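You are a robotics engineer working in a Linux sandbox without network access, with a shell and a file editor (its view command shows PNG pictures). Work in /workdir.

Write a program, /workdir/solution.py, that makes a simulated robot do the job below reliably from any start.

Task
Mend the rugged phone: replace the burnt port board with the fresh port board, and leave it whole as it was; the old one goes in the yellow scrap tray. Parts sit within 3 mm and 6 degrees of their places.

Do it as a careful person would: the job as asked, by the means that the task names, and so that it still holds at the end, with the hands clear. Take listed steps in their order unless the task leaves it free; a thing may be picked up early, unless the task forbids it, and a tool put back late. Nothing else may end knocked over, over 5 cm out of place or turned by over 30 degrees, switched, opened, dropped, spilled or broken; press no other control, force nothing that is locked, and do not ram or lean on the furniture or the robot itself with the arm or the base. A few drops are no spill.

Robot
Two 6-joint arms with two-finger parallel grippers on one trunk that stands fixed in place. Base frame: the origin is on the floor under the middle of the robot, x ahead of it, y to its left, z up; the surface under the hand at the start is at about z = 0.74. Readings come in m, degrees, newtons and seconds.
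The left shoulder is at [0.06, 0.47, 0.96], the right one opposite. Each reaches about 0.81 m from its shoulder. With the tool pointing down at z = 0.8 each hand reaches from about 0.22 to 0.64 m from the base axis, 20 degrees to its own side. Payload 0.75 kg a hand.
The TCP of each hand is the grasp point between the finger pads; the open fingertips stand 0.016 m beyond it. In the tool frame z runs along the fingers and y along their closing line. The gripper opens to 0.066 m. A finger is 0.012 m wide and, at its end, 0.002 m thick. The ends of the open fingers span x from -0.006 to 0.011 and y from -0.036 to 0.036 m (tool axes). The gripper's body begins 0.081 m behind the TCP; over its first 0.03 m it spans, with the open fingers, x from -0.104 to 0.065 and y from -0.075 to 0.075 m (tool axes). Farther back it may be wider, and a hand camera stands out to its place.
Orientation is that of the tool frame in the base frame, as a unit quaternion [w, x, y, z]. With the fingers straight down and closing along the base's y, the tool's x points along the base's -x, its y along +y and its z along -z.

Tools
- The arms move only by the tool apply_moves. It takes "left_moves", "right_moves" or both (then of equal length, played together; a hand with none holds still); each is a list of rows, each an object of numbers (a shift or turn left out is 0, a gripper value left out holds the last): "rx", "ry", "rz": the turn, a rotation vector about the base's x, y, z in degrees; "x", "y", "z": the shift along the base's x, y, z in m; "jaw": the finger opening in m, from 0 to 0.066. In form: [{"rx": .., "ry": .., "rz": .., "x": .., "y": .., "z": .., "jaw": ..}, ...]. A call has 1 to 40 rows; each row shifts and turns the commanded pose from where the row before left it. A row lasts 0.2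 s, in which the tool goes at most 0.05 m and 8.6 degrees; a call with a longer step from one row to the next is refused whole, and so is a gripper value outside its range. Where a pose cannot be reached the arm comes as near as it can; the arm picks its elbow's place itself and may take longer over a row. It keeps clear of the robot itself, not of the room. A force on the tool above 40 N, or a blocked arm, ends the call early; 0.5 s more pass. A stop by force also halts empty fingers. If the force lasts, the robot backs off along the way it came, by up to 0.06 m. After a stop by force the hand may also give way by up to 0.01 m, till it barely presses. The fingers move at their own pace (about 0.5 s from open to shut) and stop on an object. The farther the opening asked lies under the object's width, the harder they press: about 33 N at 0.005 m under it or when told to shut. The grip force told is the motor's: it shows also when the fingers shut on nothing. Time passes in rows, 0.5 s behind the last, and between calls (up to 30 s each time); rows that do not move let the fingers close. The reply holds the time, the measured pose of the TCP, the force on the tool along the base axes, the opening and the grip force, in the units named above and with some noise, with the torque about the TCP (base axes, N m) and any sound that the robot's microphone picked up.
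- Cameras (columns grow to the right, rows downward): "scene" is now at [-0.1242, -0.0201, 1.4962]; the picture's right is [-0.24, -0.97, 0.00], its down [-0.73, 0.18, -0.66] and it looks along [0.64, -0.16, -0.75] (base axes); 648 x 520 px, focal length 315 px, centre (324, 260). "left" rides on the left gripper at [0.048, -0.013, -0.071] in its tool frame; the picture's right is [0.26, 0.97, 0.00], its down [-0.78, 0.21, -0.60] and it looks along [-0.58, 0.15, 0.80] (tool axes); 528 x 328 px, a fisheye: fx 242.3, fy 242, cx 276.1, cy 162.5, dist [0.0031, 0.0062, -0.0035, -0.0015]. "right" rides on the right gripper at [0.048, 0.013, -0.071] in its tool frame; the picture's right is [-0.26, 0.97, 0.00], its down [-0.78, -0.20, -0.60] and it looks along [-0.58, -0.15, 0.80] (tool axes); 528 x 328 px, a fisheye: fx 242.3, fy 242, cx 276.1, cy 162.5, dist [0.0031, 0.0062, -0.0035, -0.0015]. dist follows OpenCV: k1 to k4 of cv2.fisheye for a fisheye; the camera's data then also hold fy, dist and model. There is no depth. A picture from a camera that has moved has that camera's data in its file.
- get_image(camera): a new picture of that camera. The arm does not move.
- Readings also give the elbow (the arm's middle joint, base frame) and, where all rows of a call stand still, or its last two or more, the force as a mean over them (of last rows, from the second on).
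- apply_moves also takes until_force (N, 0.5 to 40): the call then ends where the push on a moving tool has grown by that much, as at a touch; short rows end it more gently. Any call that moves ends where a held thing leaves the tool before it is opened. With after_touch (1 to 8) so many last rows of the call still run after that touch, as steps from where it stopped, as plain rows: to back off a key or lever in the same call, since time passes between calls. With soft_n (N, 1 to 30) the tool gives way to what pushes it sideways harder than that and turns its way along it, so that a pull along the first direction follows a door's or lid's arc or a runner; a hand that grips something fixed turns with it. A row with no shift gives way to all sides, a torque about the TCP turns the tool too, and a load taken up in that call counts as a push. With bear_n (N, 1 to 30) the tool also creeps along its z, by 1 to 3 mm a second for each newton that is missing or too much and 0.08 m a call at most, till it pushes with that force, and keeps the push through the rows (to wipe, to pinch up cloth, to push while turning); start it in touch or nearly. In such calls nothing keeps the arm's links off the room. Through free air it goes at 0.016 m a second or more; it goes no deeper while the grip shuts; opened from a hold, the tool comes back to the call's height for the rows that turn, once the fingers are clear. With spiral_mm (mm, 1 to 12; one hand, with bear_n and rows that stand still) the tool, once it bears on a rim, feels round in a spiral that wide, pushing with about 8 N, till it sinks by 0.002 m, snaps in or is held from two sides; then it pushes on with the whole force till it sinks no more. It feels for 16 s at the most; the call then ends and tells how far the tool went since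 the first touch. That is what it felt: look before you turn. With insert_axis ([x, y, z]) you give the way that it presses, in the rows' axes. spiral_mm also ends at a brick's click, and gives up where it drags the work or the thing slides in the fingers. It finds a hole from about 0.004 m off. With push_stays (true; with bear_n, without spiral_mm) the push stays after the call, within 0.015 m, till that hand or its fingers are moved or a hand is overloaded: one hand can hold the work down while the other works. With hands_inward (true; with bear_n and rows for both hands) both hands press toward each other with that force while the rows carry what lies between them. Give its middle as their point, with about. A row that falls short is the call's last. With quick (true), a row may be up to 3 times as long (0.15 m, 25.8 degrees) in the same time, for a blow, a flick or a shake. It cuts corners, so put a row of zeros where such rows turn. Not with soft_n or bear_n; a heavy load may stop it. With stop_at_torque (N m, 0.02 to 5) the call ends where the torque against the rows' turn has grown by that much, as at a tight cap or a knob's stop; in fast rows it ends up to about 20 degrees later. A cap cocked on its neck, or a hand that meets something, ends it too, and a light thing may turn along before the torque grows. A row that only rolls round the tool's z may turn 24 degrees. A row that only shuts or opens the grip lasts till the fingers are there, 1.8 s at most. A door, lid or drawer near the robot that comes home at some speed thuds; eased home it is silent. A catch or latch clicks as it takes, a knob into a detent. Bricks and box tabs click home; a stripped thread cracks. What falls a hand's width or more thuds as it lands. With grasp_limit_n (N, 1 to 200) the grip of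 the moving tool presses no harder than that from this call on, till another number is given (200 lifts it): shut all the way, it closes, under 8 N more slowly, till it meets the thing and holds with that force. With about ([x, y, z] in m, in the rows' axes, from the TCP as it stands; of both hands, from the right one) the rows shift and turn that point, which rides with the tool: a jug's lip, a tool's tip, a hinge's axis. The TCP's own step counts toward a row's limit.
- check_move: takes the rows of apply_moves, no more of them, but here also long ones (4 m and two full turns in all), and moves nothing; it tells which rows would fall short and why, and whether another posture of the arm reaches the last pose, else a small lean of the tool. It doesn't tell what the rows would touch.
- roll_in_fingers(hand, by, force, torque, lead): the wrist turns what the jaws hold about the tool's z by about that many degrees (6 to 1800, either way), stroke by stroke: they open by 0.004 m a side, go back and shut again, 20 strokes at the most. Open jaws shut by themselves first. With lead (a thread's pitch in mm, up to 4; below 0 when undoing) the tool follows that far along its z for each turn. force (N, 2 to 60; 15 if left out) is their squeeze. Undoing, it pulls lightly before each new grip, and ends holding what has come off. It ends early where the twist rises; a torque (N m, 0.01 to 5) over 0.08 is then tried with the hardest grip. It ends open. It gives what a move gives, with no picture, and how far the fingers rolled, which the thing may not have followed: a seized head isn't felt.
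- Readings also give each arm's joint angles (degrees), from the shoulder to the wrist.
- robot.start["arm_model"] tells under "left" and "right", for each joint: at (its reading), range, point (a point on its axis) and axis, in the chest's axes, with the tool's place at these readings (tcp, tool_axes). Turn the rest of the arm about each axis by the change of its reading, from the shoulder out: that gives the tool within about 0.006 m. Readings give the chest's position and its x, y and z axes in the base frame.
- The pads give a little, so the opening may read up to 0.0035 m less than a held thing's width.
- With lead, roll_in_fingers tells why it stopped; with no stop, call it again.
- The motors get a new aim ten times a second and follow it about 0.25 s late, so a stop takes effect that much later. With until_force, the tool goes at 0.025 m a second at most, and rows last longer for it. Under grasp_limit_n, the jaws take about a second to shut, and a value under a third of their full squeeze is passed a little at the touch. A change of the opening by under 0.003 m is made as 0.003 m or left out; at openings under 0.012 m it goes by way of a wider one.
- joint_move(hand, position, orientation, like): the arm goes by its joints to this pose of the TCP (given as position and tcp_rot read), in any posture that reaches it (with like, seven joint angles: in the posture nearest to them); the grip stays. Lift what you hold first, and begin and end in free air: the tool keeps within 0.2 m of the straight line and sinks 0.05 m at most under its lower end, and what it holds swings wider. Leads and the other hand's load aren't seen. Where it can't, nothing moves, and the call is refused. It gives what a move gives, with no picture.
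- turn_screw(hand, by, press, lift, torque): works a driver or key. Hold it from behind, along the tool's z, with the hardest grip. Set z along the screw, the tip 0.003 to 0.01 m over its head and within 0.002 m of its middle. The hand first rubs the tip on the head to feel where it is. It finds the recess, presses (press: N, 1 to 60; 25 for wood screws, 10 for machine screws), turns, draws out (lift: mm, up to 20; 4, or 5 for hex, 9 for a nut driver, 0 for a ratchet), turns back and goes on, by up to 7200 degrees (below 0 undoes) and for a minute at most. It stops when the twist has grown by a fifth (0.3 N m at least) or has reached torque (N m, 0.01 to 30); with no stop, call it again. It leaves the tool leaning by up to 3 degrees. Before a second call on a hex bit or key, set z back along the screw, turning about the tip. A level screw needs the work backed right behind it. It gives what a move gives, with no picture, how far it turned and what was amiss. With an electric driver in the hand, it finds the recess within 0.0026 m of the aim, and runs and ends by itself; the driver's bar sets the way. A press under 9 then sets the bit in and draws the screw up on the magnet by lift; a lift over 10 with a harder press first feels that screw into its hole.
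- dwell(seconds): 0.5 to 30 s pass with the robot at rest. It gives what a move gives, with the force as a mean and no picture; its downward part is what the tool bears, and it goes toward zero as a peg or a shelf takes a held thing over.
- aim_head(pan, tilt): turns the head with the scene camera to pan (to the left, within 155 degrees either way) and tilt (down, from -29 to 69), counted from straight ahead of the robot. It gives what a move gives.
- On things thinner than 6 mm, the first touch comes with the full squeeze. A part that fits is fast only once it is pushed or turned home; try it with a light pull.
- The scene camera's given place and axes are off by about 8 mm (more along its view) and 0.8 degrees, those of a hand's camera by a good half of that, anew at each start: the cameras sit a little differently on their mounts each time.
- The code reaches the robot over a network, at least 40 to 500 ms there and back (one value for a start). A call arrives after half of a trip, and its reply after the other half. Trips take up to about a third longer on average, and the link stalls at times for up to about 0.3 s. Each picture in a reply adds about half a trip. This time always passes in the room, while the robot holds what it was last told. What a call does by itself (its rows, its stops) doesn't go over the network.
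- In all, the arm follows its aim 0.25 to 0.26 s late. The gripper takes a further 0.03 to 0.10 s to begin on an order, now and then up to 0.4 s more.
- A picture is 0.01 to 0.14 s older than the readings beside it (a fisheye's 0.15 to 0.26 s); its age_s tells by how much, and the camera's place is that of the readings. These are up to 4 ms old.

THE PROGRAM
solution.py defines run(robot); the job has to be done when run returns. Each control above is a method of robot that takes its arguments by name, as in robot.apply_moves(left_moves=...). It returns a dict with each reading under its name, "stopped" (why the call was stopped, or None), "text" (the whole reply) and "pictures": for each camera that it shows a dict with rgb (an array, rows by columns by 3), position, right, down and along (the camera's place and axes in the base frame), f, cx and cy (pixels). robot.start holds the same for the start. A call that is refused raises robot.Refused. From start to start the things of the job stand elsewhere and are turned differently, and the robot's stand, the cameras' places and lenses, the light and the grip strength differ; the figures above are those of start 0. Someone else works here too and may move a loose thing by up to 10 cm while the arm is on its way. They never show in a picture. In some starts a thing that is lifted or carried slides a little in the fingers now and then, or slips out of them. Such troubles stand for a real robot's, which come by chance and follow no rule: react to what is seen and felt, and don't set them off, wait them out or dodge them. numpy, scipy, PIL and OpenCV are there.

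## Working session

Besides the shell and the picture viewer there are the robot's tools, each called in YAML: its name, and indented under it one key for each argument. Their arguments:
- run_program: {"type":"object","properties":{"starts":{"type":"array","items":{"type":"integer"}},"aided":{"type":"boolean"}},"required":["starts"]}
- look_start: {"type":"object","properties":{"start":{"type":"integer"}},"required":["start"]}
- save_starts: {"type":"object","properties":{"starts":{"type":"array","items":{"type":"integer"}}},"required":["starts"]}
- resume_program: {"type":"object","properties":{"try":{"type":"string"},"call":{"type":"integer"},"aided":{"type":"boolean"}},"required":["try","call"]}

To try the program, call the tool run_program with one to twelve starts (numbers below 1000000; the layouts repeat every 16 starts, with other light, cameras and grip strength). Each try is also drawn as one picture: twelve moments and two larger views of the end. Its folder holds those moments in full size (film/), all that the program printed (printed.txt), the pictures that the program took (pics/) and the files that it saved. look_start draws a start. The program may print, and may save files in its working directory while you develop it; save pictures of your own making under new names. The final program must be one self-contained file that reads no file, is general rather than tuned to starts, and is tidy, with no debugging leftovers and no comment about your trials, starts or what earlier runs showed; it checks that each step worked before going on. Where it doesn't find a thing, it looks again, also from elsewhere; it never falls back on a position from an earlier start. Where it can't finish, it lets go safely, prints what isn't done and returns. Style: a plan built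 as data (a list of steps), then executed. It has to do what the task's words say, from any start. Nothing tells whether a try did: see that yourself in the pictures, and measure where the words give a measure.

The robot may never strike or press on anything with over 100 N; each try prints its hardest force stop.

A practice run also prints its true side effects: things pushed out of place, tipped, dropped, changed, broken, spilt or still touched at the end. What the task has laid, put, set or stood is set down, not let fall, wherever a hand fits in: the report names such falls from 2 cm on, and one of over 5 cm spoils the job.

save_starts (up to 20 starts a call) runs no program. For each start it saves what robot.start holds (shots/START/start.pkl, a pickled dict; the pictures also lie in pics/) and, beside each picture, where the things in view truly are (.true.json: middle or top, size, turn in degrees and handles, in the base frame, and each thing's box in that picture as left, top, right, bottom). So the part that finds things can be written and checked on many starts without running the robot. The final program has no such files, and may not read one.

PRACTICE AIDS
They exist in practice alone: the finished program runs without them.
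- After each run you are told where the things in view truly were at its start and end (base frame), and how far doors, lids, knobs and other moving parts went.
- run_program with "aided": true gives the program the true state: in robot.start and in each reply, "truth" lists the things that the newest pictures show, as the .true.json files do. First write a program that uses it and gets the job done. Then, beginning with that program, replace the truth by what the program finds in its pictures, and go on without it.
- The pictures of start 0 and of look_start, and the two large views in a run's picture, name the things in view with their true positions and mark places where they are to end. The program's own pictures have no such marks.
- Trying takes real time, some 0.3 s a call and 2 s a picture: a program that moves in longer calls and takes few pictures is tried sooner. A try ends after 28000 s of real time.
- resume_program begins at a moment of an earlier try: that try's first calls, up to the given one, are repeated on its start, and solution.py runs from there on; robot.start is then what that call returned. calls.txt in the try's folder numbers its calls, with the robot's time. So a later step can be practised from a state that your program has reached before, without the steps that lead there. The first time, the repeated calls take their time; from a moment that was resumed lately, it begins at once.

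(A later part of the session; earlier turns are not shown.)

```bash
cd /workdir && cat dev/build.sh && wc -l src/*.py && cat src/g_job.py
```

```text
#!/bin/bash
# build.sh [extra files...]
cd /workdir; cat src/[a-g]_*.py "$@" > solution.py; python3 -m py_compile solution.py && wc -l solution.py
  100 src/a_geom.py
   95 src/b_model.py
  386 src/c_vision.py
  203 src/d_arm.py
  140 src/e_bench.py
  162 src/f_hand.py
  342 src/g_job.py
 1428 total


# ---------------------------------------------------------------- the job

ATTEMPTS = 5
HOVER = 1.3 * MM
JAMS = [((0, 0, 0), 0.85), ((0, 14, -2), 0.4), ((0, -10, -3), 0.6)]
PRESS_FORCES = (22, 29)
OVERVIEWS = [(-0.17, 0.02, 0.21), (-0.12, -0.03, 0.19), (-0.2, 0, 0.15)]
ROUND_PHONE = [(-0.13, 0.08), (0, 0.12), (0, 0), (-0.13, -0.08), (0, -0.12), (0.12, -0.05), (0.12, 0.08), (-0.2, 0)]


class Job:
    """The steps of the plan. Each checks its own result, raises Trouble if that is wrong, and can be tried again."""

    def __init__(self, robot):
        self.robot, self.bench = robot, Bench()
        self.hand = Hand(robot, self.bench)
        self.arm = self.hand.arm

    # ---- finding things

    def make_ready(self):
        """Move the left hand out of the way, and learn how the right one's camera sits."""
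        aside = max(0.27 - self.robot.start["left_position"][1], 0)
        self.robot.apply_moves(left_moves=[{"y": aside / 8}] * 8)
        self.arm.anchor()
        self.arm.jaws(WIDE_OPEN)

    def calibrate(self):
        for back in (0, 0.04, 0.04):
            self.hand.glide(shifted(self.hand.pose, np.array([-back, back, 0])))
            if self.hand.calibrate(self.robot.get_image(camera="right")["pictures"]["right"]):
                return
        raise Trouble("the fingers don't show in the hand's camera")

    def find_phone(self):
        """Find the phone with the head's camera, and then fix the hand against it with its own."""
        for aim in (None, (-15, 55), (-40, 50), (15, 50)):
            if aim:
                self.robot.aim_head(pan=aim[0], tilt=aim[1])
            self.scene = View(self.robot.get_image(camera="scene")["pictures"]["scene"])
            at = self.bench.match_phone(self.scene, (0.5, -0.1))
            if at is not None:
                break
        else:
            raise Trouble("the phone can't be found")
        group = self.bench.put_phone(flat_pose(*at[:2, 3], BENCH_Z, yaw_of(at)))
        for offset in OVERVIEWS:
            self.hand.travel(hand_pose(np.r_[self.bench.middle, BENCH_Z] + offset))
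            if self.hand.orient(group):
                return
        raise Trouble("the phone doesn't show in the hand's camera")

    def survey(self):
        """Find the things round the phone, and the bare places between them."""
        bench, view = self.bench, self.hand.look()
        bench.locate(view, "tray", bench.middle)
        if bench.locate(view, "board rest", bench.middle - (0.1, 0)):
            bench.last_seen["fresh board"] = bench.things["board rest"].pose[:2, 3]
        self.find("tray")
        self.find("fresh board")
        bodies, view = bench.bodies(), self.scene
        fit([view], bodies, {view: spread(15, 1.5), **dict.fromkeys(bodies, FIXED)}, (4, 3, 2))
        bench.map_clutter(view)

    def lookouts(self, name):
        """Places to seek a thing at, with the hand's pose for each: where it was last seen, then the whole bench.

        The camera looks aslant, since from straight above the lamp's sheen hides a glossy thing.
        """
        middle = self.bench.middle
        last = self.bench.last_seen.get(name, middle - (0.1, 0))
        places = [(last, yaw) for yaw in (0, 60, -50)] + [(middle + offset, 0) for offset in ROUND_PHONE]
        away = (-0.06, 0, 0.07) if self.hand.held else (-0.09, 0, 0.12)
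        lookouts = [(xy, flat_pose(*xy, BENCH_Z, yaw) @ hand_pose(away)) for xy, yaw in places]
        return [(xy, at) for xy, at in lookouts if self.hand.reaches(at)]

    def find(self, name):
        """The body of a thing; if its place isn't known, it is sought from one lookout after another."""
        bench, hand = self.bench, self.hand
        for place, lookout in [] if name in bench.things else self.lookouts(name):
            if not hand.held:
                self.arm.jaws(WIDE_OPEN)
            hand.travel(lookout)
            view = hand.look()
            rest = bench.things.get("board rest")
            if name == "fresh board" and not (rest and agrees(hand.matches[rest])):
                bench.things.pop("board rest", None)
                bench.locate(view, "board rest", place)
            match = bench.locate(view, name, place)
            if match and (agrees(match, 0.7) or self.examine(bench.things[name])):
                break
        if name not in bench.things:
            raise Trouble(f"the {name} can't be found")
        return bench.things[name]

    def sight(self, body):
        """Look, and make sure that a thing still lies where it did."""
        view = self.hand.look()
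        if not agrees(self.hand.matches[body], 0.6) and not agrees(self.bench.refit([view], body)):
            self.bench.lose(body.name)
            raise Trouble(f"the {body.name} isn't where it was")

    def examine(self, body):
        """Fit a part, which may lie askew, to two close pictures. Returns whether it shows; if not, it is lost."""
        hand, views = self.hand, []
        over = self.bench.levelled(body) @ PARTS[body.name].grasp
        if hand.reaches(over):
            hand.rise()
            self.arm.jaws(WIDE_OPEN)
            for back in (0, 45 * MM):
                hand.travel(shifted(over, over[:3, 0] * (back, back, 0)))
                views.append(hand.look(unsure=body))
            if agrees(self.bench.refit_askew(views, body), 0.55):
                return True
        self.bench.lose(body.name)
        return False

    # ---- taking and setting down

    def clipped(self):
        """Whether the cover is fast on the phone, going by the last sound of its clips."""
        return (["snap"] + [sound for sound in self.arm.heard if sound in ("pop", "snap")])[-1] == "snap"

    def take(self, name):
        """Grip a part and lift it to the carrying height."""
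        hand, spec = self.hand, PARTS[name]
        if hand.held:
            return
        body = self.find(name)
        clear = body.shape.size[2] - spec.grasp[2, 3]
        over = lambda height: raised(body.pose @ spec.grasp, height)
        hand.travel(over(clear + 25 * MM))
        self.arm.jaws(spec.opening)
        self.sight(body)
        hand.glide(over(clear + 6 * MM), stride=0.02)
        self.sight(body)
        hand.settle(over(clear + 5 * MM), spread((1.2, 1.2, 2), 1.5), 12)
        self.sight(body)
        grasp = over(0)
        hand.glide(raised(grasp, 2.5 * MM))
        hand.look()
        hand.settle(raised(grasp, 2 * MM), spread((1.2, 1.2, 1), 1.5), 6)
        self.arm.jaws(spec.width + 3.7 * MM)
        hand.settle(grasp, spread((1.5, 1.5, 0.7), 1.5), 3)
        self.arm.grip()
        if abs(self.arm.width - spec.width) > 2 * MM:
            raise Trouble(f"the fingers missed the {name}")
        hand.hold(body)
        gripped = hand.pose
        if name == "cover" and self.clipped():
            self.unclip()
        hand.glide(raised(gripped, 14 * MM), stride=0.005, free=False)
        hand.look()
        hand.rise()

    def unclip(self):
        """Pull the cover off its clips. The phone lies loose, so it is jammed in its holder, in one way or another."""
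        for lean, twist in JAMS:
            if self.clipped():
                self.pull(np.array(lean) * MM, twist)
        if self.clipped():
            self.hand.let_go(self.bench.seat("cover"))
            raise Trouble("the cover didn't come off")

    def pull(self, lean, twist):
        """Lean and twist, and pull bit by bit till the cover pops. If the phone rises with it, put that back."""
        arm, gripped = self.arm, self.arm.read
        arm.push(lean, rows=3)
        start, rise, twisted, pulled = arm.read[2, 3], 0, 0, 0
        while self.clipped() and rise < 1.2 * MM and pulled < 30 * MM:
            more = np.clip((twist + arm.twist) / 0.17, 0, min(1.5, 8 - twisted))
            pull = 0 if more > 1 else 2.5 * MM if rise < 0.4 * MM else 1.5 * MM
            arm.push(np.array([0, 0, pull, 0, 0, more * DEG]), rows=2)
            rise, twisted, pulled = arm.read[2, 3] - start, twisted + more, pulled + pull
        arm.anchor()
        if self.clipped():
            arm.glide(raised(gripped, rise), raised(gripped, -5 * MM), stride=0.002, free=False)
            arm.anchor()

    def set_down(self, at):
        """Lower the held part to a pose, let go and draw the hand up."""
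        hand, body = self.hand, self.hand.held
        hand.glide(hand.holding(raised(at, 7 * MM)), stride=0.015)
        hand.look()
        hand.glide(hand.holding(at), free=False)
        hand.look()
        hand.let_go(flat_pose(*body.pose[:2, 3], at[2, 3], yaw_of(body.pose)))
        hand.rise()
        self.sight(body)

    def lay_aside(self, name):
        """Take a part and lay it on a bare place of the bench."""
        hand = self.hand
        self.take(name)
        for spot in self.bench.free_spots(name, self.arm.chain.points[0]):
            if hand.reaches(spot @ PARTS[name].grasp) and hand.reaches(hand.holding(spot)):
                break
        else:
            raise Trouble(f"there is no room for the {name}")
        hand.travel(hand.holding(spot))
        hand.look()
        self.set_down(spot)

    def scrap(self, name):
        """Take a part and lay it in the middle of the tray."""
        hand = self.hand
        self.take(name)
        tray = self.find("tray")
        middle = lambda: flat_pose(*tray.pose[:2, 3], BENCH_Z + 4 * MM, (yaw_of(tray.pose) + 70) % 180 - 70)
        hand.travel(hand.holding(middle()))
        self.sight(tray)
        self.set_down(middle())
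        self.sight(tray)
        if (abs(apply(inverse(tray.pose), self.bench.things[name].pose[:3, 3])) > (0.035, 0.03, 0.012)).any():
            raise Trouble(f"the {name} isn't in the tray")

    def put_in(self, name):
        """Take a part, bring it just over the ribs of its seat in the phone and let it sink in."""
        hand, spec = self.hand, PARTS[name]
        self.take(name)
        body = hand.held
        over = lambda height: raised(self.bench.seat(name), spec.ribs + height)
        corner = np.linalg.norm(body.shape.size[:2])
        within = np.r_[np.minimum(spec.leeway[:2] / 3, 0.7 * MM), 1.1 * MM, 1.3 * DEG, 1.3 * DEG, 0.4 * MM / corner]
        hand.travel(hand.holding(over(0)))
        hand.look()
        hand.glide(hand.holding(over(HOVER + 1.5 * MM) @ pose((0, 1.5 * MM * (name == "cover"), 0))), stride=0.01)
        for slack in np.linspace(1.25, 1.7, 4):
            hand.look()
            if (abs(gap(over(HOVER), body.pose)) < within * slack).all():
                break
            hand.settle(hand.holding(over(HOVER)), within * slack / 1.25, 14, hand.grip)
        else:
            raise Trouble(f"the {name} doesn't come to rest over its seat")
        hand.let_go(self.bench.seat(name))
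        hand.rise()
        self.check_seated(name)

    def check_seated(self, name):
        body = self.find(name)
        shown = self.examine(body)
        if not shown or (abs(as_step(inverse(self.bench.seat(name)) @ body.pose)) > PARTS[name].leeway).any():
            raise Trouble(f"the {name} isn't in its seat")

    def close_up(self):
        """Lay the cover on, and press it by its handle till it snaps home."""
        hand = self.hand
        self.put_in("cover")
        for force in PRESS_FORCES:
            if self.clipped():
                break
            self.arm.jaws(0)
            cover = self.bench.things["cover"]
            for height in (12 * MM, 4 * MM):
                hand.glide(cover.pose @ hand_pose((0, 0, cover.shape.size[2] + height)), stride=0.015)
                hand.look()
            self.arm.press(force)
        if not self.clipped():
            raise Trouble("the cover didn't snap home")

    def withdraw(self):
        self.hand.rise()
        self.arm.jaws(WIDE_OPEN)
        if self.bench.middle is not None:
            self.hand.travel(hand_pose(np.r_[self.bench.middle, BENCH_Z] + OVERVIEWS[0]))

    # ---- when something goes wrong

    def recover(self):
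        """Bring the hand up into free air, opened unless it holds its part."""
        self.arm.anchor()
        if not self.hand.held and self.arm.width < WIDE_OPEN - 8 * MM:
            self.arm.jaws(self.arm.width + 8 * MM)
        self.hand.rise()

    def attempt(self, *actions):
        """Do some actions in turn. Returns what went wrong, or None."""
        try:
            for action in actions:
                action()
        except (Trouble, self.robot.Refused) as trouble:
            try:
                self.hand.feel()
            except Trouble as slip:
                return slip
            return trouble
        return None

    def do(self, step):
        """Carry out a step, trying again after a trouble, now and then with a new grip. Returns whether it is done."""
        for count in range(ATTEMPTS):
            trouble = self.attempt(lambda: step.action(self, *step.things))
            if not trouble:
                return True
            print(f"{step.words}: {trouble}")
            self.attempt(self.recover)
            if self.hand.held and count % 2:
                self.attempt(lambda: self.lay_aside(self.hand.held.name))
        return False

    def give_up(self):
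        """Lay down what the hand holds, on a bare place or else where it is, and clear away."""
        if self.hand.held:
            self.attempt(lambda: self.lay_aside(self.hand.held.name))
        if self.hand.held:
            body = self.hand.held
            self.attempt(self.recover, lambda: self.set_down(
                flat_pose(*body.pose[:2, 3], self.bench.level_under(body), yaw_of(body.pose))))
        self.attempt(self.recover, self.withdraw)


# ---------------------------------------------------------------- the plan

Step = namedtuple("Step", "words action things", defaults=[()])

PLAN = [
    Step("make the arms ready", Job.make_ready),
    Step("calibrate the hand's camera", Job.calibrate),
    Step("find the phone", Job.find_phone),
    Step("find the tray and the fresh board", Job.survey),
    Step("take the cover off", Job.lay_aside, ["cover"]),
    Step("take the battery out", Job.lay_aside, ["battery"]),
    Step("take the speaker out", Job.lay_aside, ["speaker"]),
    Step("put the burnt board in the tray", Job.scrap, ["burnt board"]),
    Step("put the fresh board in", Job.put_in, ["fresh board"]),
    Step("put the speaker back", Job.put_in, ["speaker"]),
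    Step("put the battery back", Job.put_in, ["battery"]),
    Step("press the cover home", Job.close_up),
    Step("draw the hand away", Job.withdraw),
]


def run(robot):
    job = Job(robot)
    for index, step in enumerate(PLAN):
        if not job.do(step):
            job.give_up()
            print("Not done: " + "; ".join(left.words for left in PLAN[index:]) + ".")
            return
    print("The phone is mended, and the burnt board lies in the tray.")
```

```bash
cd /workdir && cat src/f_hand.py
```

```text
# ---------------------------------------------------------------- the hand and its camera

CARRY_Z = BENCH_Z + 45 * MM
WIDE_OPEN = 0.066
IN_FINGERS = spread((1, 0.4, 4), (0.6, 2, 0.6))
SLIDES = [lattice(x=(2, 1), z=(8, 1)), lattice(x=(8, 1), z=(8, 1), ry=(12, 3))]


class Hand:
    """The right hand in the work frame: the arm's readings, with the correction that the last picture gave."""

    def __init__(self, robot, bench):
        self.robot, self.bench, self.arm = robot, bench, Arm(robot)
        self.mount, self.correction, self.fixes = MOUNT, np.zeros(6), []
        self.held, self.grip, self.matches = None, None, {}

    @property
    def pose(self):
        return shifted(self.arm.read @ TIPS, self.correction)

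    def reading(self, target):
        return shifted(target, -self.correction) @ inverse(TIPS)

    def reaches(self, target):
        return self.arm.chain.allows(self.arm.chain.posture(self.reading(target)), 1.5 * DEG)

    def holding(self, at):
        """The hand's pose that puts the held part at some pose."""
        return at @ inverse(self.grip)

    def glide(self, target, **options):
        self.arm.glide(self.reading(target), **options)

    def settle(self, target, within, tries, frame=np.eye(4)):
        self.arm.settle(self.reading(target), TIPS @ frame, within, tries)

    def aloft(self, target):
        """A pose raised, if need be, till the fingers and what they hold pass over everything on the bench."""
        points = apply(self.grip, np.vstack(self.held.shape.solids)) if self.held else [(0, 0, 12 * MM)]
        return raised(target, max(CARRY_Z - apply(target, points)[:, 2].min(), 0))

    def rise(self):
        if self.aloft(self.pose)[2, 3] > self.pose[2, 3] + 3 * MM:
            self.glide(self.aloft(self.pose), stride=0.015)

    def travel(self, target):
        """Go up, and across to a pose or to the carrying height over it. The wrist turns the way its stops allow."""
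        self.rise()
        chain, end = self.arm.chain, self.reading(self.aloft(target))
        joints = chain.posture(end)
        if not chain.allows(joints):
            raise Trouble("a pose is out of reach")
        halfway = pose((self.arm.read + end)[:3, 3] / 2, chain.forward((self.arm.joints + joints) / 2)[0][:3, :3])
        self.arm.glide(halfway, end, stride=0.025 if self.held else 0.04)

    def picture(self):
        view = View(self.robot.get_image(camera="right")["pictures"]["right"])
        view.pose = self.pose @ self.mount
        view.hide(Body(Fingers(self.arm.width), self.pose).solids())
        return view

    def calibrate(self, picture):
        """Find how the camera sits on the hand from a picture of the open fingers. Returns whether they showed."""
        view, fingers = View(picture), Body(Fingers(self.arm.width), inverse(MOUNT))
        view.pose = np.eye(4)
        scan([view], [], fingers, lattice((12, 1), (8, 1), (12, 1.5)))
        view.pose, fingers.pose = inverse(fingers.pose), np.eye(4)
        match = fit([view], [], {view: spread(3, 0.5), fingers: FIXED}, (5, 3, 2))[fingers]
        self.mount = view.pose
        return agrees(match, 0.6)

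    def orient(self, group):
        """Fix the hand against some bodies while it may still be far off. Returns whether they showed."""
        view = self.picture()
        snap(view, group, group, lattice(rx=(12, 0.7), ry=(12, 0.7), rz=(9, 3)))
        matches = fit([view], group, {view: spread(15, 4), **dict.fromkeys(group, FIXED)}, (8, 6, 4, 3, 2))
        return all(agrees(match, 0.6) for match in matches.values()) and self.fix(view, 1.5)

    def recall(self):
        """Take up the correction of a fix made close by, or else keep the last. Returns how far off that was made."""
        ways = np.array([np.linalg.norm(gap(self.arm.read, read) / spread(150, 90)) for read, _ in self.fixes])
        nearest = np.r_[ways[:-1] + 0.1, ways[-1]].argmin()
        nearest = nearest if ways[nearest] < 0.3 else -1
        self.correction = self.fixes[nearest][1]
        return min(ways[nearest], 1.5)

    def look(self, unsure=None):
        """Take a picture, and from it correct the poses of the hand, of what it holds and of the things in sight."""
        self.feel()
        unrest = self.recall()
        view = self.picture()
        clear, self.matches = view.clear, {}
        if self.held:
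            self.held.pose = self.pose @ self.grip
            self.matches[self.held] = self.follow(view)
            view.hide(self.held.solids())
        self.fix(view, unrest, unsure)
        if self.held:
            self.held.pose = self.pose @ self.grip
        view.clear = clear
        return view

    def fix(self, view, unrest, unsure=None):
        """Fit the camera to those things, but for an unsure one, that lie where they did. Returns whether any do.

        The unrest tells how far the hand is from where its correction was found.
        """
        bodies = self.bench.bodies(self.held)
        before = {thing: thing.pose for thing in [view] + bodies}
        doubt, reach = spread(0.3 + 4 * unrest, 0.15 + 1.6 * unrest), (0.5 + 2.5 * unrest, 0.5)
        marks = [body for body in bodies if body is not unsure]
        while marks:
            snap(view, bodies, marks, lattice(rx=reach, ry=reach))
            loose = {body: FIXED if body.name == "holder" else FLAT for body in marks}
            self.matches.update(fit([view], bodies, {view: doubt, **loose}, priors=before))
            stray = [body for body in marks if self.matches[body].count >= 12 and not agrees(self.matches[body], 0.4)]
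            if not stray and any(agrees(self.matches[body]) for body in marks):
                self.correction = gap(view.pose @ inverse(self.mount), self.arm.read @ TIPS)
                self.fixes.append((self.arm.read, self.correction))
                return True
            for thing, at in before.items():
                thing.pose = at
            marks = [body for body in marks if stray and body not in stray]
        return False

    def follow(self, view):
        """Note where the held part has slid to, if the picture shows that it has. Returns its match."""
        held, bodies, axes = self.held, self.bench.bodies(), self.grip[:3, :3]
        kept, match = held.pose, fit([view], bodies, {held: FIXED}, (2,))[held]
        doubt = (IN_FINGERS.reshape(2, 3) @ abs(axes)).ravel()
        for steps in SLIDES:
            held.pose = kept
            scan([view], bodies, held, (steps.reshape(-1, 3) @ axes).reshape(-1, 6))
            slid = fit([view], bodies, {held: doubt}, (3, 2, 2), {held: kept})[held]
            if agrees(slid, max(match.share + 0.08, 0.45)):
                self.grip, match = inverse(self.pose) @ held.pose, slid
        held.pose = self.pose @ self.grip
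        return match

    def hold(self, body):
        """Note how a part sits in the shut fingers. Only the cover's outline will show against any ground."""
        view = self.look()
        if not agrees(self.matches[body], 0.6):
            before = body.pose
            body.pose = body.pose if agrees(self.bench.refit([view], body)) else before
        self.held, self.grip = body, inverse(self.pose) @ body.pose
        body.marks = None if body.name == "cover" else face_marks(view, body)

    def feel(self):
        """Check that the fingers still hold their part."""
        if self.held and self.arm.width < PARTS[self.held.name].width - 4 * MM:
            name, self.held.pose, self.held = self.held.name, self.pose @ self.grip, None
            self.bench.lose(name)
            raise Trouble(f"the {name} slipped out of the fingers")

    def let_go(self, at):
        """Open the fingers, and take the part to come to rest at some pose."""
        body, self.held = self.held, None
        body.pose, body.marks = at, None
        self.arm.jaws(PARTS[body.name].opening)
```

```bash
cd /workdir && cat src/a_geom.py src/b_model.py src/d_arm.py src/e_bench.py
```

```text
"""Replace the burnt port board of the rugged phone with the fresh one.

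The right hand does the work. Its camera fits simple models of the things to each picture; the screwed-down
holder fixes the work frame, and so tells where the fingertips truly are. The plan is at the end of this file.
"""
from collections import namedtuple

import cv2
import numpy as np
from scipy.spatial.transform import Rotation

MM = 0.001
DEG = np.pi / 180


class Trouble(Exception):
    """Something that keeps a step from being done."""


# ---------------------------------------------------------------- poses

def pose(position=(0, 0, 0), rotation=None):
    """A rigid pose as a 4 x 4 matrix."""
    out = np.eye(4)
    out[:3, 3] = position
    if rotation is not None:
        out[:3, :3] = rotation
    return out


def turn(axis, degrees):
    return Rotation.from_euler(axis, degrees, degrees=True).as_matrix()


def flat_pose(x, y, z, yaw=0.0):
    return pose((x, y, z), turn("z", yaw))


def hand_pose(position, yaw=0.0, pitch=0.0):
    """The hand pointing down, with its camera facing along the yaw and its tips leaning ahead by the pitch."""
    return pose(position, turn("z", yaw) @ turn("y", -pitch) @ np.diag([-1.0, 1.0, -1.0]))


def inverse(t):
    return pose(-t[:3, :3].T @ t[:3, 3], t[:3, :3].T)


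def apply(t, points):
    return np.asarray(points) @ t[:3, :3].T + t[:3, 3]


def nudge(step):
    """The pose of a shift and a rotation vector, six numbers in all."""
    return pose(step[:3], Rotation.from_rotvec(step[3:]).as_matrix())


def as_step(t):
    return np.r_[t[:3, 3], Rotation.from_matrix(t[:3, :3]).as_rotvec()]


def gap(target, actual):
    """Shift and rotation vector, along the outer axes, from one pose to another."""
    rotation = Rotation.from_matrix(target[:3, :3] @ actual[:3, :3].T)
    return np.r_[target[:3, 3] - actual[:3, 3], rotation.as_rotvec()]


def shifted(t, step):
    """A pose shifted along the outer axes and, with six numbers, turned about them."""
    rotation = t[:3, :3] if len(step) == 3 else nudge(step)[:3, :3] @ t[:3, :3]
    return pose(t[:3, 3] + step[:3], rotation)


def raised(t, height):
    return shifted(t, np.array([0, 0, height]))


def yaw_of(t):
    return np.degrees(np.arctan2(t[1, 0], t[0, 0]))


def wrap(degrees):
    return (degrees + 180) % 360 - 180


def spread(shift_mm, turn_deg):
    """Six sizes for a pose's shift and turn; each argument is one number or three."""
    return np.r_[np.broadcast_to(shift_mm, 3) * MM, np.broadcast_to(turn_deg, 3) * DEG]


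def lattice(x=None, y=None, z=None, rx=None, ry=None, rz=None):
    """All steps with some shifts (mm) and turns (degrees), each given as its reach and stride."""
    values = [np.arange(-int(axis[0] / axis[1]), int(axis[0] / axis[1]) + 1) * axis[1] if axis else [0]
              for axis in (x, y, z, rx, ry, rz)]
    return np.stack(np.meshgrid(*values), -1).reshape(-1, 6) * spread(1, 1)


def grid(half_x, half_y, cell):
    """Places on a level grid about the origin, by rows of y and columns of x."""
    return np.stack(np.meshgrid(*[np.arange(-int(half / cell), int(half / cell) + 1) * cell
                                  for half in (half_x, half_y)], [0.0]), -1)[:, :, 0]


# ---------------------------------------------------------------- what the things look like
# A shape is a list of upright blocks: x, y, width, length, corner radius, bottom, top (mm) and colour. A block's top
# shows as an edge; with "foot" its bottom does too, with "plain" neither does, and a "hollow" block is edges alone.
# A "soft" block marks a shape that is rounded off, so that only its outline shows, and less sharply.

BENCH_Z = 0.74
COLOURS = {"bench": (120, 150, 130), "blue": (60, 80, 130), "black": (45, 47, 48), "orange": (200, 105, 45),
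           "steel": (175, 180, 180), "green": (90, 160, 115), "gold": (225, 205, 120), "rest": (165, 165, 160),
           "yellow": (170, 145, 20), "floor": (125, 130, 135), "label": (175, 180, 170), "band": (45, 135, 80),
           "flex": (200, 125, 50), "brown": (45, 36, 25), "foil": (100, 103, 98), "rib": (62, 64, 66),
           "tin": (220, 222, 222)}


def disc(x, y, size, bottom, top, colour):
    return (x, y, size, size, size / 2, bottom, top, colour)


def capped(x, y, width, length, radius, bottom, top, side, colour):
    return [(x, y, width, length, radius, bottom, top - 0.05, side, "plain"),
            (x, y, width, length, radius, top - 0.05, top, colour)]


def rib(x, y, width, length, height):
    return (x, y, width, length, 0, 7, 7 + height, "rib", "foot")


def brackets(y, width, length, across, along, height):
    """Four corner brackets, 1.4 mm thick, round a pocket."""
    w, l = width / 2 + 1.4, length / 2 + 1.4
    return [block for i in (-1, 1) for j in (-1, 1) for block in (
        rib(i * (w - across / 2), y + j * (l - 0.7), across, 1.4, height),
        rib(i * (w - 0.7), y + j * (l - along / 2), 1.4, along, height))]


def walls(width, length, thickness, bottom, top):
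    across, along, rest = width - thickness, length - thickness, (thickness / 2, bottom, top, "yellow", "plain")
    return [block for side in (-0.5, 0.5) for block in (
        (0, side * along, across, thickness, *rest), (side * across, 0, thickness, along, *rest))]


def board(base, metal):
    return ([(0, 0, 56.3, 20.2, 1, 0, 1.15, base)] + capped(14.7, -1.8, 18.7, 11.6, 0.3, 1.15, 7.75, base, metal)
            + capped(0.15, 6.4, 7.6, 7, 0.5, 1.15, 4.1, base, metal))


SHAPES = {
    "holder": [(0, 0, 116, 200, 6, 0, 10, "blue", "foot")]
    + [disc(x, y, 6.2, 10, 10.5, "steel") for x in (-51.1, 51.1) for y in (-93.6, 93.6)],
    "phone": [(0, 0, 75.8, 159.8, 7, 0, 7, "black", "foot"), (0, 19, 70.3, 114.4, 1, 7, 7.05, "floor"),
              (0, -61.15, 75.5, 37.6, 7, 7, 18.5, "black"), (6, -61.2, 46.25, 22.15, 5.5, 18.5, 19.6, "orange")]
    + [disc(x, -61.2, 11.75, 19.6, 20.4, "steel") for x in (4, 19.05)]
    + [disc(x, -61.2, 7.65, 20.4, 20.45, "black") for x in (4, 19.05)]
    + [disc(x, y, 3.55, 18.5, 18.8, "steel") for x in (-31.1, 31.1) for y in (-48.3, -73.4)]
    + brackets(62.05, 57.2, 21.2, 10.4, 8.9, 2.85) + brackets(5.95, 49.05, 77.05, 15.5, 13.85, 2.6)
    + [rib(-12.1, y, 13.5, 1.75, 4.3) for y in (50.55, 73.55)]
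    + [rib(x, y, 2.4, 12.4, 4.7) for x in (-33.25, 33.25) for y in (-31.6, 70.1)],
    "cover": [(0, 0, 76.2, 121.8, 5.5, 0, 12.9, "orange", "foot"),
              (0, -7.8, 23.6, 51.6, 3.3, 12.9, 21.6, "black", "foot")],
    "battery": capped(0, -11.9, 48.15, 76.3, 2.1, 0, 9.6, "foil", "label")
    + [(0, 22.15, 48.15, 8.2, 0.2, 9.6, 9.65, "band"), (-16, 37.2, 12.35, 26.6, 0.3, 9.85, 10.45, "flex")],
    "speaker": [(0, 0, 21.85, 19.85, 2.4, 0, 7.8, "black", "foot"), (0, 0, 16.25, 14.15, 3.4, 7.8, 8.1, "steel")],
    "burnt board": board("brown", "brown"),
    "fresh board": board("green", "tin") + [(x, -4.5, 4.2, 5.3, 0.2, 1.15, 1.65, "gold") for x in (-22.05, -14.05)],
    "board rest": [(0, 0, 90, 60, 5.2, 0, 3.85, "rest"), (0, 0, 44, 10, 0.5, 3.85, 12, "rest", "plain")],
    "tray": [(0, 0, 108, 88, 8, 0, 25, "yellow", "hollow", "soft"), (0, 0, 106, 85, 8, 0, 4, "yellow", "foot")]
    + walls(106, 85, 4, 0, 23) + walls(108, 88, 5, 23, 25),
}

# A part's seat in the phone, the height of the ribs round it and how far off it may lie there; the hand's pose on
# it, its width between the fingers and their opening before and after (mm, degrees).
Part = namedtuple("Part", "seat ribs leeway grasp width opening")


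def part(seat, ribs, leeway, tips, yaw, pitch, width, opening):
    return Part(pose(np.array(seat) * MM), ribs * MM, spread(leeway[:3], (4, 4, leeway[3])),
                hand_pose(np.array(tips) * MM, yaw, pitch), width * MM, opening * MM)


PARTS = {
    "cover": part((0, 19, 7), 4.7, (1.6, 1.6, 3.2, 1.5), (0, -7.8, 14.8), 0, 0, 50.8, 62),
    "battery": part((0, 17.9, 7), 2.6, (1.1, 1.1, 1.5, 1.5), (0, -12, 2.4), 90, 0, 47.1, 60),
    "speaker": part((-16.7, 62, 8.3), 3.0, (1.8, 1.2, 1.5, 4.5), (0, 0, 4.4), 0, 12, 18.8, 28),
    "burnt board": part((0, 62, 7), 2.85, (1.1, 1.1, 1.5, 2.0), (13.4, -1.75, 3.6), 0, 16, 10.8, 19),
    "fresh board": part((0, 62, 7), 2.85, (1.1, 1.1, 1.5, 2.0), (13.4, -1.75, 3.6), 0, 16, 10.8, 19),
}

# The hand's frame lies between the fingertips. A finger is given by its edges and by cuts across it (mm).
TIPS = pose((4.3 * MM, 0, 15 * MM))
MOUNT = nudge(np.array([42.7, 11.0, -83.0, -25.68, -33.36, 100.83]) * spread(1, 1))
FINGER_EDGES = [((-5.8, 0.06, -2.16), (-29.55, 6.63, -66), 30), ((3.5, -0.05, 0), (-3.5, -0.13, -0.05), 8),
                ((11.71, 17.73, -36), (5.04, 2.23, -1.44), 24)]
FINGER_CUTS = [(0, -5, 5, 0, 1.6), (-55, -25.5, 15.4, 5.5, 26.3), (-62, -28, 23, 6.2, 26), (-66, -30, 24.7, 6.6, 26),
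               (-71, -31.5, 24, 7, 26), (-76, -32, 20, 7.5, 26), (-92, -32, 20, 8, 26)]


# ---------------------------------------------------------------- the arm

JOINTS = [0, 1, 3, 4, 5, 6]
PLAY = np.array([0.3, 0.8, 0.3, 0.18, 0.1, 0.25]) * DEG
SAG = np.array([0.0, 2.3, 1.3, 0.0, 0.0, 0.0]) * DEG
SHOULDER_MOST = 66.0 * DEG
ELBOW_LEAST = 28.0 * DEG
STILL = {"x": 0.0}
ROW_KEYS = ("x", "y", "z", "rx", "ry", "rz")
CREEP_TIME = np.array([15.0, 40.0, 12.0, 30.0, 30.0, 40.0])
SMALL_TURN = np.array([0.1, 0.08, 0.15, 0.1, 0.05, 0.15]) * DEG


class Chain:
    """The arm's kinematics."""

    def __init__(self, start):
        model, chest = start["arm_model"]["right"], np.array(start["chest position"])
        self.zero = np.radians(model["at"])[JOINTS]
        self.range = np.radians(model["range"])[JOINTS]
        self.range[1, 1], self.range[2, 0] = SHOULDER_MOST, ELBOW_LEAST
        self.points = np.array(model["point"])[JOINTS] + chest
        axes = np.array(model["axis"])[JOINTS]
        self.axes = axes / np.linalg.norm(axes, axis=1, keepdims=True)
        self.tool = pose(model["tcp"] + chest, Rotation.from_matrix(np.transpose(model["tool_axes"])).as_matrix())

    def forward(self, joints):
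        """The tool's pose and its Jacobian."""
        turns = Rotation.from_rotvec(self.axes * (joints - self.zero)[:, None]).as_matrix()
        link, axes, points = np.eye(4), [], []
        for axis, point, rotation in zip(self.axes, self.points, turns):
            axes.append(link[:3, :3] @ axis)
            points.append(apply(link, point))
            link = link @ pose(point - rotation @ point, rotation)
        tool = link @ self.tool
        return tool, np.vstack([np.cross(axes, tool[:3, 3] - np.array(points)).T, np.transpose(axes)])

    def solve(self, target, joints):
        """The joint angles next to the given ones that put the tool at the target; None if there are none."""
        for _ in range(40):
            tool, jacobian = self.forward(joints)
            step = np.linalg.solve(jacobian.T @ jacobian + 1e-7 * np.eye(6), jacobian.T @ gap(target, tool))
            joints = joints + step * min(1, 0.3 / (abs(step).max() + 1e-12))
            if abs(step).max() < 1e-6:
                return joints
        return None

    def allows(self, joints, margin=0):
        low, high = self.range.T
        return joints is not None and ((joints > low + margin) & (joints < high - margin)).all()

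    def posture(self, target):
        """The joint angles, with the elbow up, that put the tool at the target; None if there are none."""
        away = target[:3, 3] - self.points[0]
        bearing = np.degrees(np.arctan2(away[1], away[0]))
        return self.solve(target, np.radians([bearing, 40, 65, 0, 75, wrap(bearing - yaw_of(target) + 180)]))


class Arm:
    """The right arm. A joint follows only once its aim leads it by its play, and it sags under gravity."""

    def __init__(self, robot):
        self.robot, self.chain, self.heard = robot, Chain(robot.start), []
        self.play, self.lead, self.offset, self.free_offset = PLAY * 0.9, np.zeros(6), np.zeros(6), np.zeros(6)
        self.time = robot.start["time"]
        self.note(robot.start)
        self.aim = self.joints.copy()

    def note(self, reply):
        w, *xyz = reply["right_tcp_rot"]
        read = pose(reply["right_position"], Rotation.from_quat([*xyz, w]).as_matrix())
        joints = np.radians(reply["right_joint angles"])[JOINTS]
        tool, jacobian = self.chain.forward(joints)
        weights = 1 / spread(0.1, 0.045)
        matrix = np.vstack([jacobian * weights[:, None], np.eye(6) / (0.03 * DEG)])
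        self.joints = joints + np.linalg.lstsq(matrix, np.r_[gap(read, tool) * weights, np.zeros(6)], rcond=None)[0]
        self.read, self.jacobian = self.chain.forward(self.joints)
        self.width, self.twist = reply["right_grip_width"], reply["right_ft_torque"][2]
        for line in reply["text"].splitlines():
            self.heard += line.replace(",", " ").split()[1:] if line.startswith("heard:") else []
        self.lead *= np.exp((self.time - reply["time"]) / CREEP_TIME)
        self.time = reply["time"]

    def aim_for(self, joints, lead=0):
        """The aim that leads these joint angles by so much, with the sag made up for."""
        return joints - SAG * abs(self.chain.forward(joints)[1][2]) + self.offset + lead

    def anchor(self):
        """Set the aim outright, since rows only ever add to it."""
        self.offset, self.lead = self.free_offset, np.zeros(6)
        self.aim = self.aim_for(self.joints)
        target = self.chain.forward(self.aim)[0]
        orientation = np.roll(Rotation.from_matrix(target[:3, :3]).as_quat(), 1)
        like = np.insert(np.degrees(self.aim), 2, 0.0)
        self.note(self.robot.joint_move(hand="right", position=target[:3, 3].tolist(),
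                                        orientation=orientation.tolist(), like=like.tolist()))

    def send(self, aims, free=True):
        """Lead the aim through some joint angles. In free air, learn how far off they end."""
        rows, lead, last = [], self.lead, self.chain.forward(self.aim)[0]
        for aim in aims:
            target = self.chain.forward(aim)[0]
            step = gap(target, last)
            count = int(max(np.linalg.norm(step[:3]) / 0.049, np.linalg.norm(step[3:]) / (8.5 * DEG))) + 1
            rows += [dict(zip(ROW_KEYS, (step / count / spread(1 / MM, 1)).tolist()))] * count
            lead, last, self.aim = np.clip(lead + aim - self.aim, -self.play, self.play), target, aim
        for first in range(0, len(rows), 39):
            self.play_rows(rows[first:first + 39] + [STILL])
        self.lead = lead
        if free:
            self.offset = self.offset + 0.3 * (self.aim - self.aim_for(self.joints, self.lead))

    def play_rows(self, rows, **options):
        reply = self.robot.apply_moves(right_moves=rows, **options)
        self.note(reply)
        if reply["stopped"]:
            raise Trouble(f"the arm was {reply['stopped']}")

    def path(self, start, targets, stride):
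        """Joint angles along straight lines through some poses."""
        path = [self.joints]
        for target in targets:
            step = gap(target, start)
            count = int(max(np.linalg.norm(step[:3]) / stride, np.linalg.norm(step[3:]) / (7.5 * DEG))) + 1
            for k in range(1, count + 1):
                path.append(self.chain.solve(shifted(start, step * k / count), path[-1]))
                if path[-1] is None:
                    break
            if not self.chain.allows(path[-1]):
                raise Trouble("a pose is out of reach")
            start = target

    def glide(self, *targets, stride=0.04, free=True):
        """Go straight through some poses, to within a few millimetres."""
        path = self.path(self.read, targets, stride)
        leads = np.clip(np.diff(path, axis=0) * 6, -self.play, self.play)
        aims = [self.aim_for(joints, lead) for joints, lead in zip(path[1:], leads)]
        self.send([self.aim_for(path[0], 0.7 * leads[0])] + aims + [aims[-1], self.aim_for(path[-1])], free)
        self.free_offset = self.offset

    def push(self, step, rows=1):
        """Shift the aim, and with six numbers turn it, without regard to the play."""
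        start, aims = self.chain.forward(self.aim)[0], [self.aim]
        for k in range(1, rows + 1):
            aims.append(self.chain.solve(shifted(start, np.asarray(step) * k / rows), aims[-1]))
            if aims[-1] is None:
                raise Trouble("a pose is out of reach")
        self.send(aims[1:], free=False)

    def hop(self, target):
        """A short move in which only the joints that must turn are led past their play."""
        step = np.linalg.solve(self.jacobian, gap(target, self.read))
        goal, sides = self.joints + step, np.clip(step / SMALL_TURN, -1, 1)
        self.send([self.aim_for(goal, sides * self.play)] * 2 + [self.aim_for(goal)])
        self.play = np.clip(self.play + 0.2 * sides * (goal - self.joints), 0.6 * PLAY, 1.4 * PLAY)
        if np.linalg.norm(self.jacobian[:3] @ (self.offset - self.free_offset)) > 7 * MM:
            raise Trouble("something holds the hand back")

    def trim(self, error, point, urge):
        """Work off a small level error of a point by shifting the aim only, since every turn of the aim jolts the tool.

        Sideways the base joint creeps. Outward the wrist follows, as the shoulder's aim moves within its play.
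        """
        rates = self.jacobian[:3] + np.cross(self.jacobian[3:].T, point - self.read[:3, 3]).T
        sideways, outward = np.linalg.solve(rates[:2, [0, 4]], error[:2])
        slack = abs(np.sign(outward) * self.play[4] - self.lead[4])
        step = np.zeros(6)
        step[0] = (self.aim_for(self.joints) - self.aim)[0] + urge * np.clip(6 * sideways, -self.play[0], self.play[0])
        step[4] = 0.7 * outward + 0.5 * np.clip(outward / (0.1 * DEG), -1, 1) * slack
        step[1] = -step[4]
        self.push(self.jacobian[:3] @ step)

    def settle(self, target, frame, within, tries):
        """Bring a frame that rides on the tool to where it is with the tool at the target, within six bounds."""
        trims = 0
        for _ in range(tries):
            error = gap(target @ frame, self.read @ frame)
            off = abs(error) > within
            if not off.any():
                return
            if off[2:].any() or np.linalg.norm(error[:2]) > 1.8 * MM or trims == 7:
                self.hop(target)
                trims = 0
            else:
                self.trim(error, (self.read @ frame)[:3, 3], 0.9 + 0.08 * trims)
                trims += 1

    def jaws(self, width):
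        self.play_rows([{"jaw": float(width)}, STILL])

    def grip(self):
        """Shut gently, so that the arm gives way to a part that is off centre, and then squeeze."""
        for limit in (8, 200):
            self.play_rows([{"jaw": 0.0}, STILL], grasp_limit_n=limit)

    def press(self, force):
        """Push along the fingers with some force, and draw back."""
        self.play_rows([STILL] * 12, bear_n=force)
        self.play_rows([{"z": 0.008}] * 4 + [STILL])
        self.anchor()


# ---------------------------------------------------------------- the bench

MAP_CELL = 2 * MM
MAP_REACH = 0.36
ARM_REACH = 0.58


def agrees(match, share=0.5):
    return match.count >= 12 and match.share >= share


class Bench:
    """The things whose places are known, and a map of the distance to everything else."""

    def __init__(self):
        self.shapes = {name: Shape(blocks) for name, blocks in SHAPES.items()}
        self.things, self.last_seen, self.middle, self.clearance = {}, {}, None, None

    def bodies(self, but=None):
        return [body for body in self.things.values() if body is not but]

    def put(self, name, at):
        self.things[name] = Body(self.shapes[name], at, name)

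    def lose(self, name):
        self.last_seen[name] = self.things.pop(name).pose[:2, 3]

    def seat(self, name):
        return self.things["phone"].pose @ PARTS[name].seat

    def put_phone(self, at):
        """Take the holder to stand at some pose, with the whole phone in it. Returns what shows of them."""
        self.middle = at[:2, 3]
        self.put("holder", at)
        self.put("phone", raised(at, 10 * MM))
        for name in ("cover", "battery", "speaker", "burnt board"):
            self.put(name, self.seat(name))
        return [self.things[name] for name in ("holder", "phone", "cover")]

    def match_phone(self, view, middle):
        """The pose, round some place, at which a picture shows the closed phone in its holder; or None."""
        told, best = view.pose, (0.6, None)
        for at in seek(view, self.shapes["holder"], (*middle, BENCH_Z)):
            group = self.put_phone(at)
            matches = fit([view], group, {view: spread(10, 1.5), **dict.fromkeys(group, FIXED)}, (4, 3, 2)).values()
            at, view.pose = told @ inverse(view.pose) @ at, told
            if all(agrees(match, best[0]) for match in matches):
                best = min(match.share for match in matches), at
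        return best[1]

    def level_under(self, body):
        """The height at which a body would lie level where it is."""
        x, y, width, length = body.shape.blocks[0, :4]
        places = apply(body.pose, grid(width / 2, length / 2, 4 * MM).reshape(-1, 3) + (x, y, 0))
        below = [other for other in self.bodies(body) if body.name in PARTS or other.name == "holder"]
        below = [other for other in below if other.name != "cover"]
        return np.percentile(from_above(below, places)[0], 85)

    def levelled(self, body):
        return flat_pose(*body.pose[:2, 3], self.level_under(body), yaw_of(body.pose))

    def refit(self, views, body):
        """Fit a body that may have shifted in its plane. Returns the match."""
        bodies = self.bodies(body) + [body]
        scan(views, bodies, body, lattice(x=(8, 1), y=(8, 1), rz=(8, 2)))
        return fit(views, bodies, {body: 3 * FLAT})[body]

    def refit_askew(self, views, body):
        """Fit a part that may lie level or askew, which takes pictures from two sides. Returns the match."""
        bodies, start, body.pose = self.bodies(body) + [body], body.pose, self.levelled(body)
        level, flat = self.refit(views, body), body.pose
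        fits = [(fit(views, bodies, {body: ASKEW})[body], body.pose)]
        for body.pose in [] if agrees(fits[0][0], 0.85) else [flat, start]:
            scan(views, bodies, body, lattice((4, 1), (4, 1), (6, 1.5), (16, 8), (16, 8)))
            fits.append((fit(views, bodies, {body: ASKEW})[body], body.pose))
        match, body.pose = max(fits, key=lambda entry: entry[0].share)
        if match.share < level.share or (abs(gap(body.pose, flat)) < spread(0.9, 4))[2:5].all():
            match, body.pose = level, flat
        return match

    def locate(self, view, name, middle):
        """Seek a thing in a picture, round some place, taking it to lie level. Returns the match, or None."""
        body, eye, found = Body(self.shapes[name], flat_pose(*middle, BENCH_Z), name), view.pose[:3, 3], []
        level = self.level_under(body)
        for body.pose in seek(view, body.shape, (*middle, level)):
            rise = (self.level_under(body) - level) / (eye[2] - level)
            body.pose = shifted(body.pose, (eye - body.pose[:3, 3]) * rise)
            if self.clearance is None or self.room(self.clearance, body.pose[:3, 3]) > 0:
                body.pose = self.levelled(body)
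                match = self.refit([view], body)
                if agrees(match, 0.45 if name in PARTS else 0.7):
                    found.append((match.share * match.count ** 0.5, match, body.pose))
        if not found:
            return None
        _, match, at = max(found, key=lambda entry: entry[0])
        self.put(name, at)
        return match

    def map_clutter(self, view):
        """Note, for each place, the distance to the next that shows neither the bench top nor a known thing."""
        places = grid(MAP_REACH, MAP_REACH, MAP_CELL) + (*self.middle, BENCH_Z)
        pixels = view.project(places)
        seen = view.sees(pixels)
        view.hide([corners for body in self.bodies() for corners in body.solids()])
        known = cv2.dilate((seen & ~view.sees(pixels)).astype(np.uint8), np.ones((7, 7), np.uint8)) > 0
        tones = np.log(cv2.GaussianBlur(sample(view.colour, pixels), (0, 0), 1.2) + 1e-3)
        hues = tones - tones.mean(-1, keepdims=True)
        near = seen & ~known & (np.linalg.norm(places[..., :2] - self.middle, axis=-1) < 0.15)
        bare = seen & (np.linalg.norm(hues - np.median(hues[near], axis=0), axis=-1) < 0.09)
        clutter = cv2.morphologyEx((~bare & ~known).astype(np.uint8), cv2.MORPH_OPEN, np.ones((3, 3), np.uint8))
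        self.clearance = cv2.distanceTransform(1 - clutter, cv2.DIST_L2, 5) * MAP_CELL

    def cells(self, points):
        return (points[..., :2] - self.middle + MAP_REACH) / MAP_CELL

    def room(self, distances, points):
        return sample(distances, self.cells(points), cv2.INTER_NEAREST)

    def free_spots(self, name, shoulder):
        """Poses, best first, at which a part can lie on the bench within the hand's reach, room and sight."""
        taken = np.zeros(self.clearance.shape, np.uint8)
        for corners in (c for body in self.bodies(self.things[name]) for c in body.solids()):
            cv2.fillConvexPoly(taken, cv2.convexHull(self.cells(corners).round().astype(np.int32)), 1)
        nearest = np.minimum(cv2.distanceTransform(1 - taken, cv2.DIST_L2, 5) * MAP_CELL, self.clearance)
        grasp, half = PARTS[name].grasp, self.shapes[name].size
        fingers = grid(6 * MM, PARTS[name].opening / 2 + 6 * MM, 3 * MM).reshape(-1, 3)
        sight = grid(0, 9 * MM, 3 * MM).reshape(-1, 3) + (28 * MM, 0, 0)
        footprint = np.vstack([grid(1, 1, 1 / 6).reshape(-1, 3) * half, apply(grasp, np.vstack([fingers, sight]))])
        places, spots = grid(0.27, 0.27, 5 * MM).reshape(-1, 1, 3) + (*self.middle, BENCH_Z), []
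        for yaw in range(-120, 61, 15):
            rotation = turn("z", yaw).T
            room = self.room(nearest, places + footprint @ rotation).min(1)
            tips = places[:, 0] + grasp[:3, 3] @ rotation
            overhead = self.room(self.clearance, tips) * (np.linalg.norm((tips - shoulder)[:, :2], axis=1) < ARM_REACH)
            way = np.linalg.norm(places[:, 0] - self.seat(name)[:3, 3], axis=1)
            merit = 8 * np.minimum(room, 14 * MM) + 3 * np.minimum(overhead, 65 * MM) - way - 0.1 * MM * abs(yaw)
            spots += [(merit[k], (*places[k, 0], yaw)) for k in np.nonzero((room > 5 * MM) & (overhead > 40 * MM))[0]]
        return (flat_pose(*spot) for _, spot in sorted(spots, reverse=True))
```

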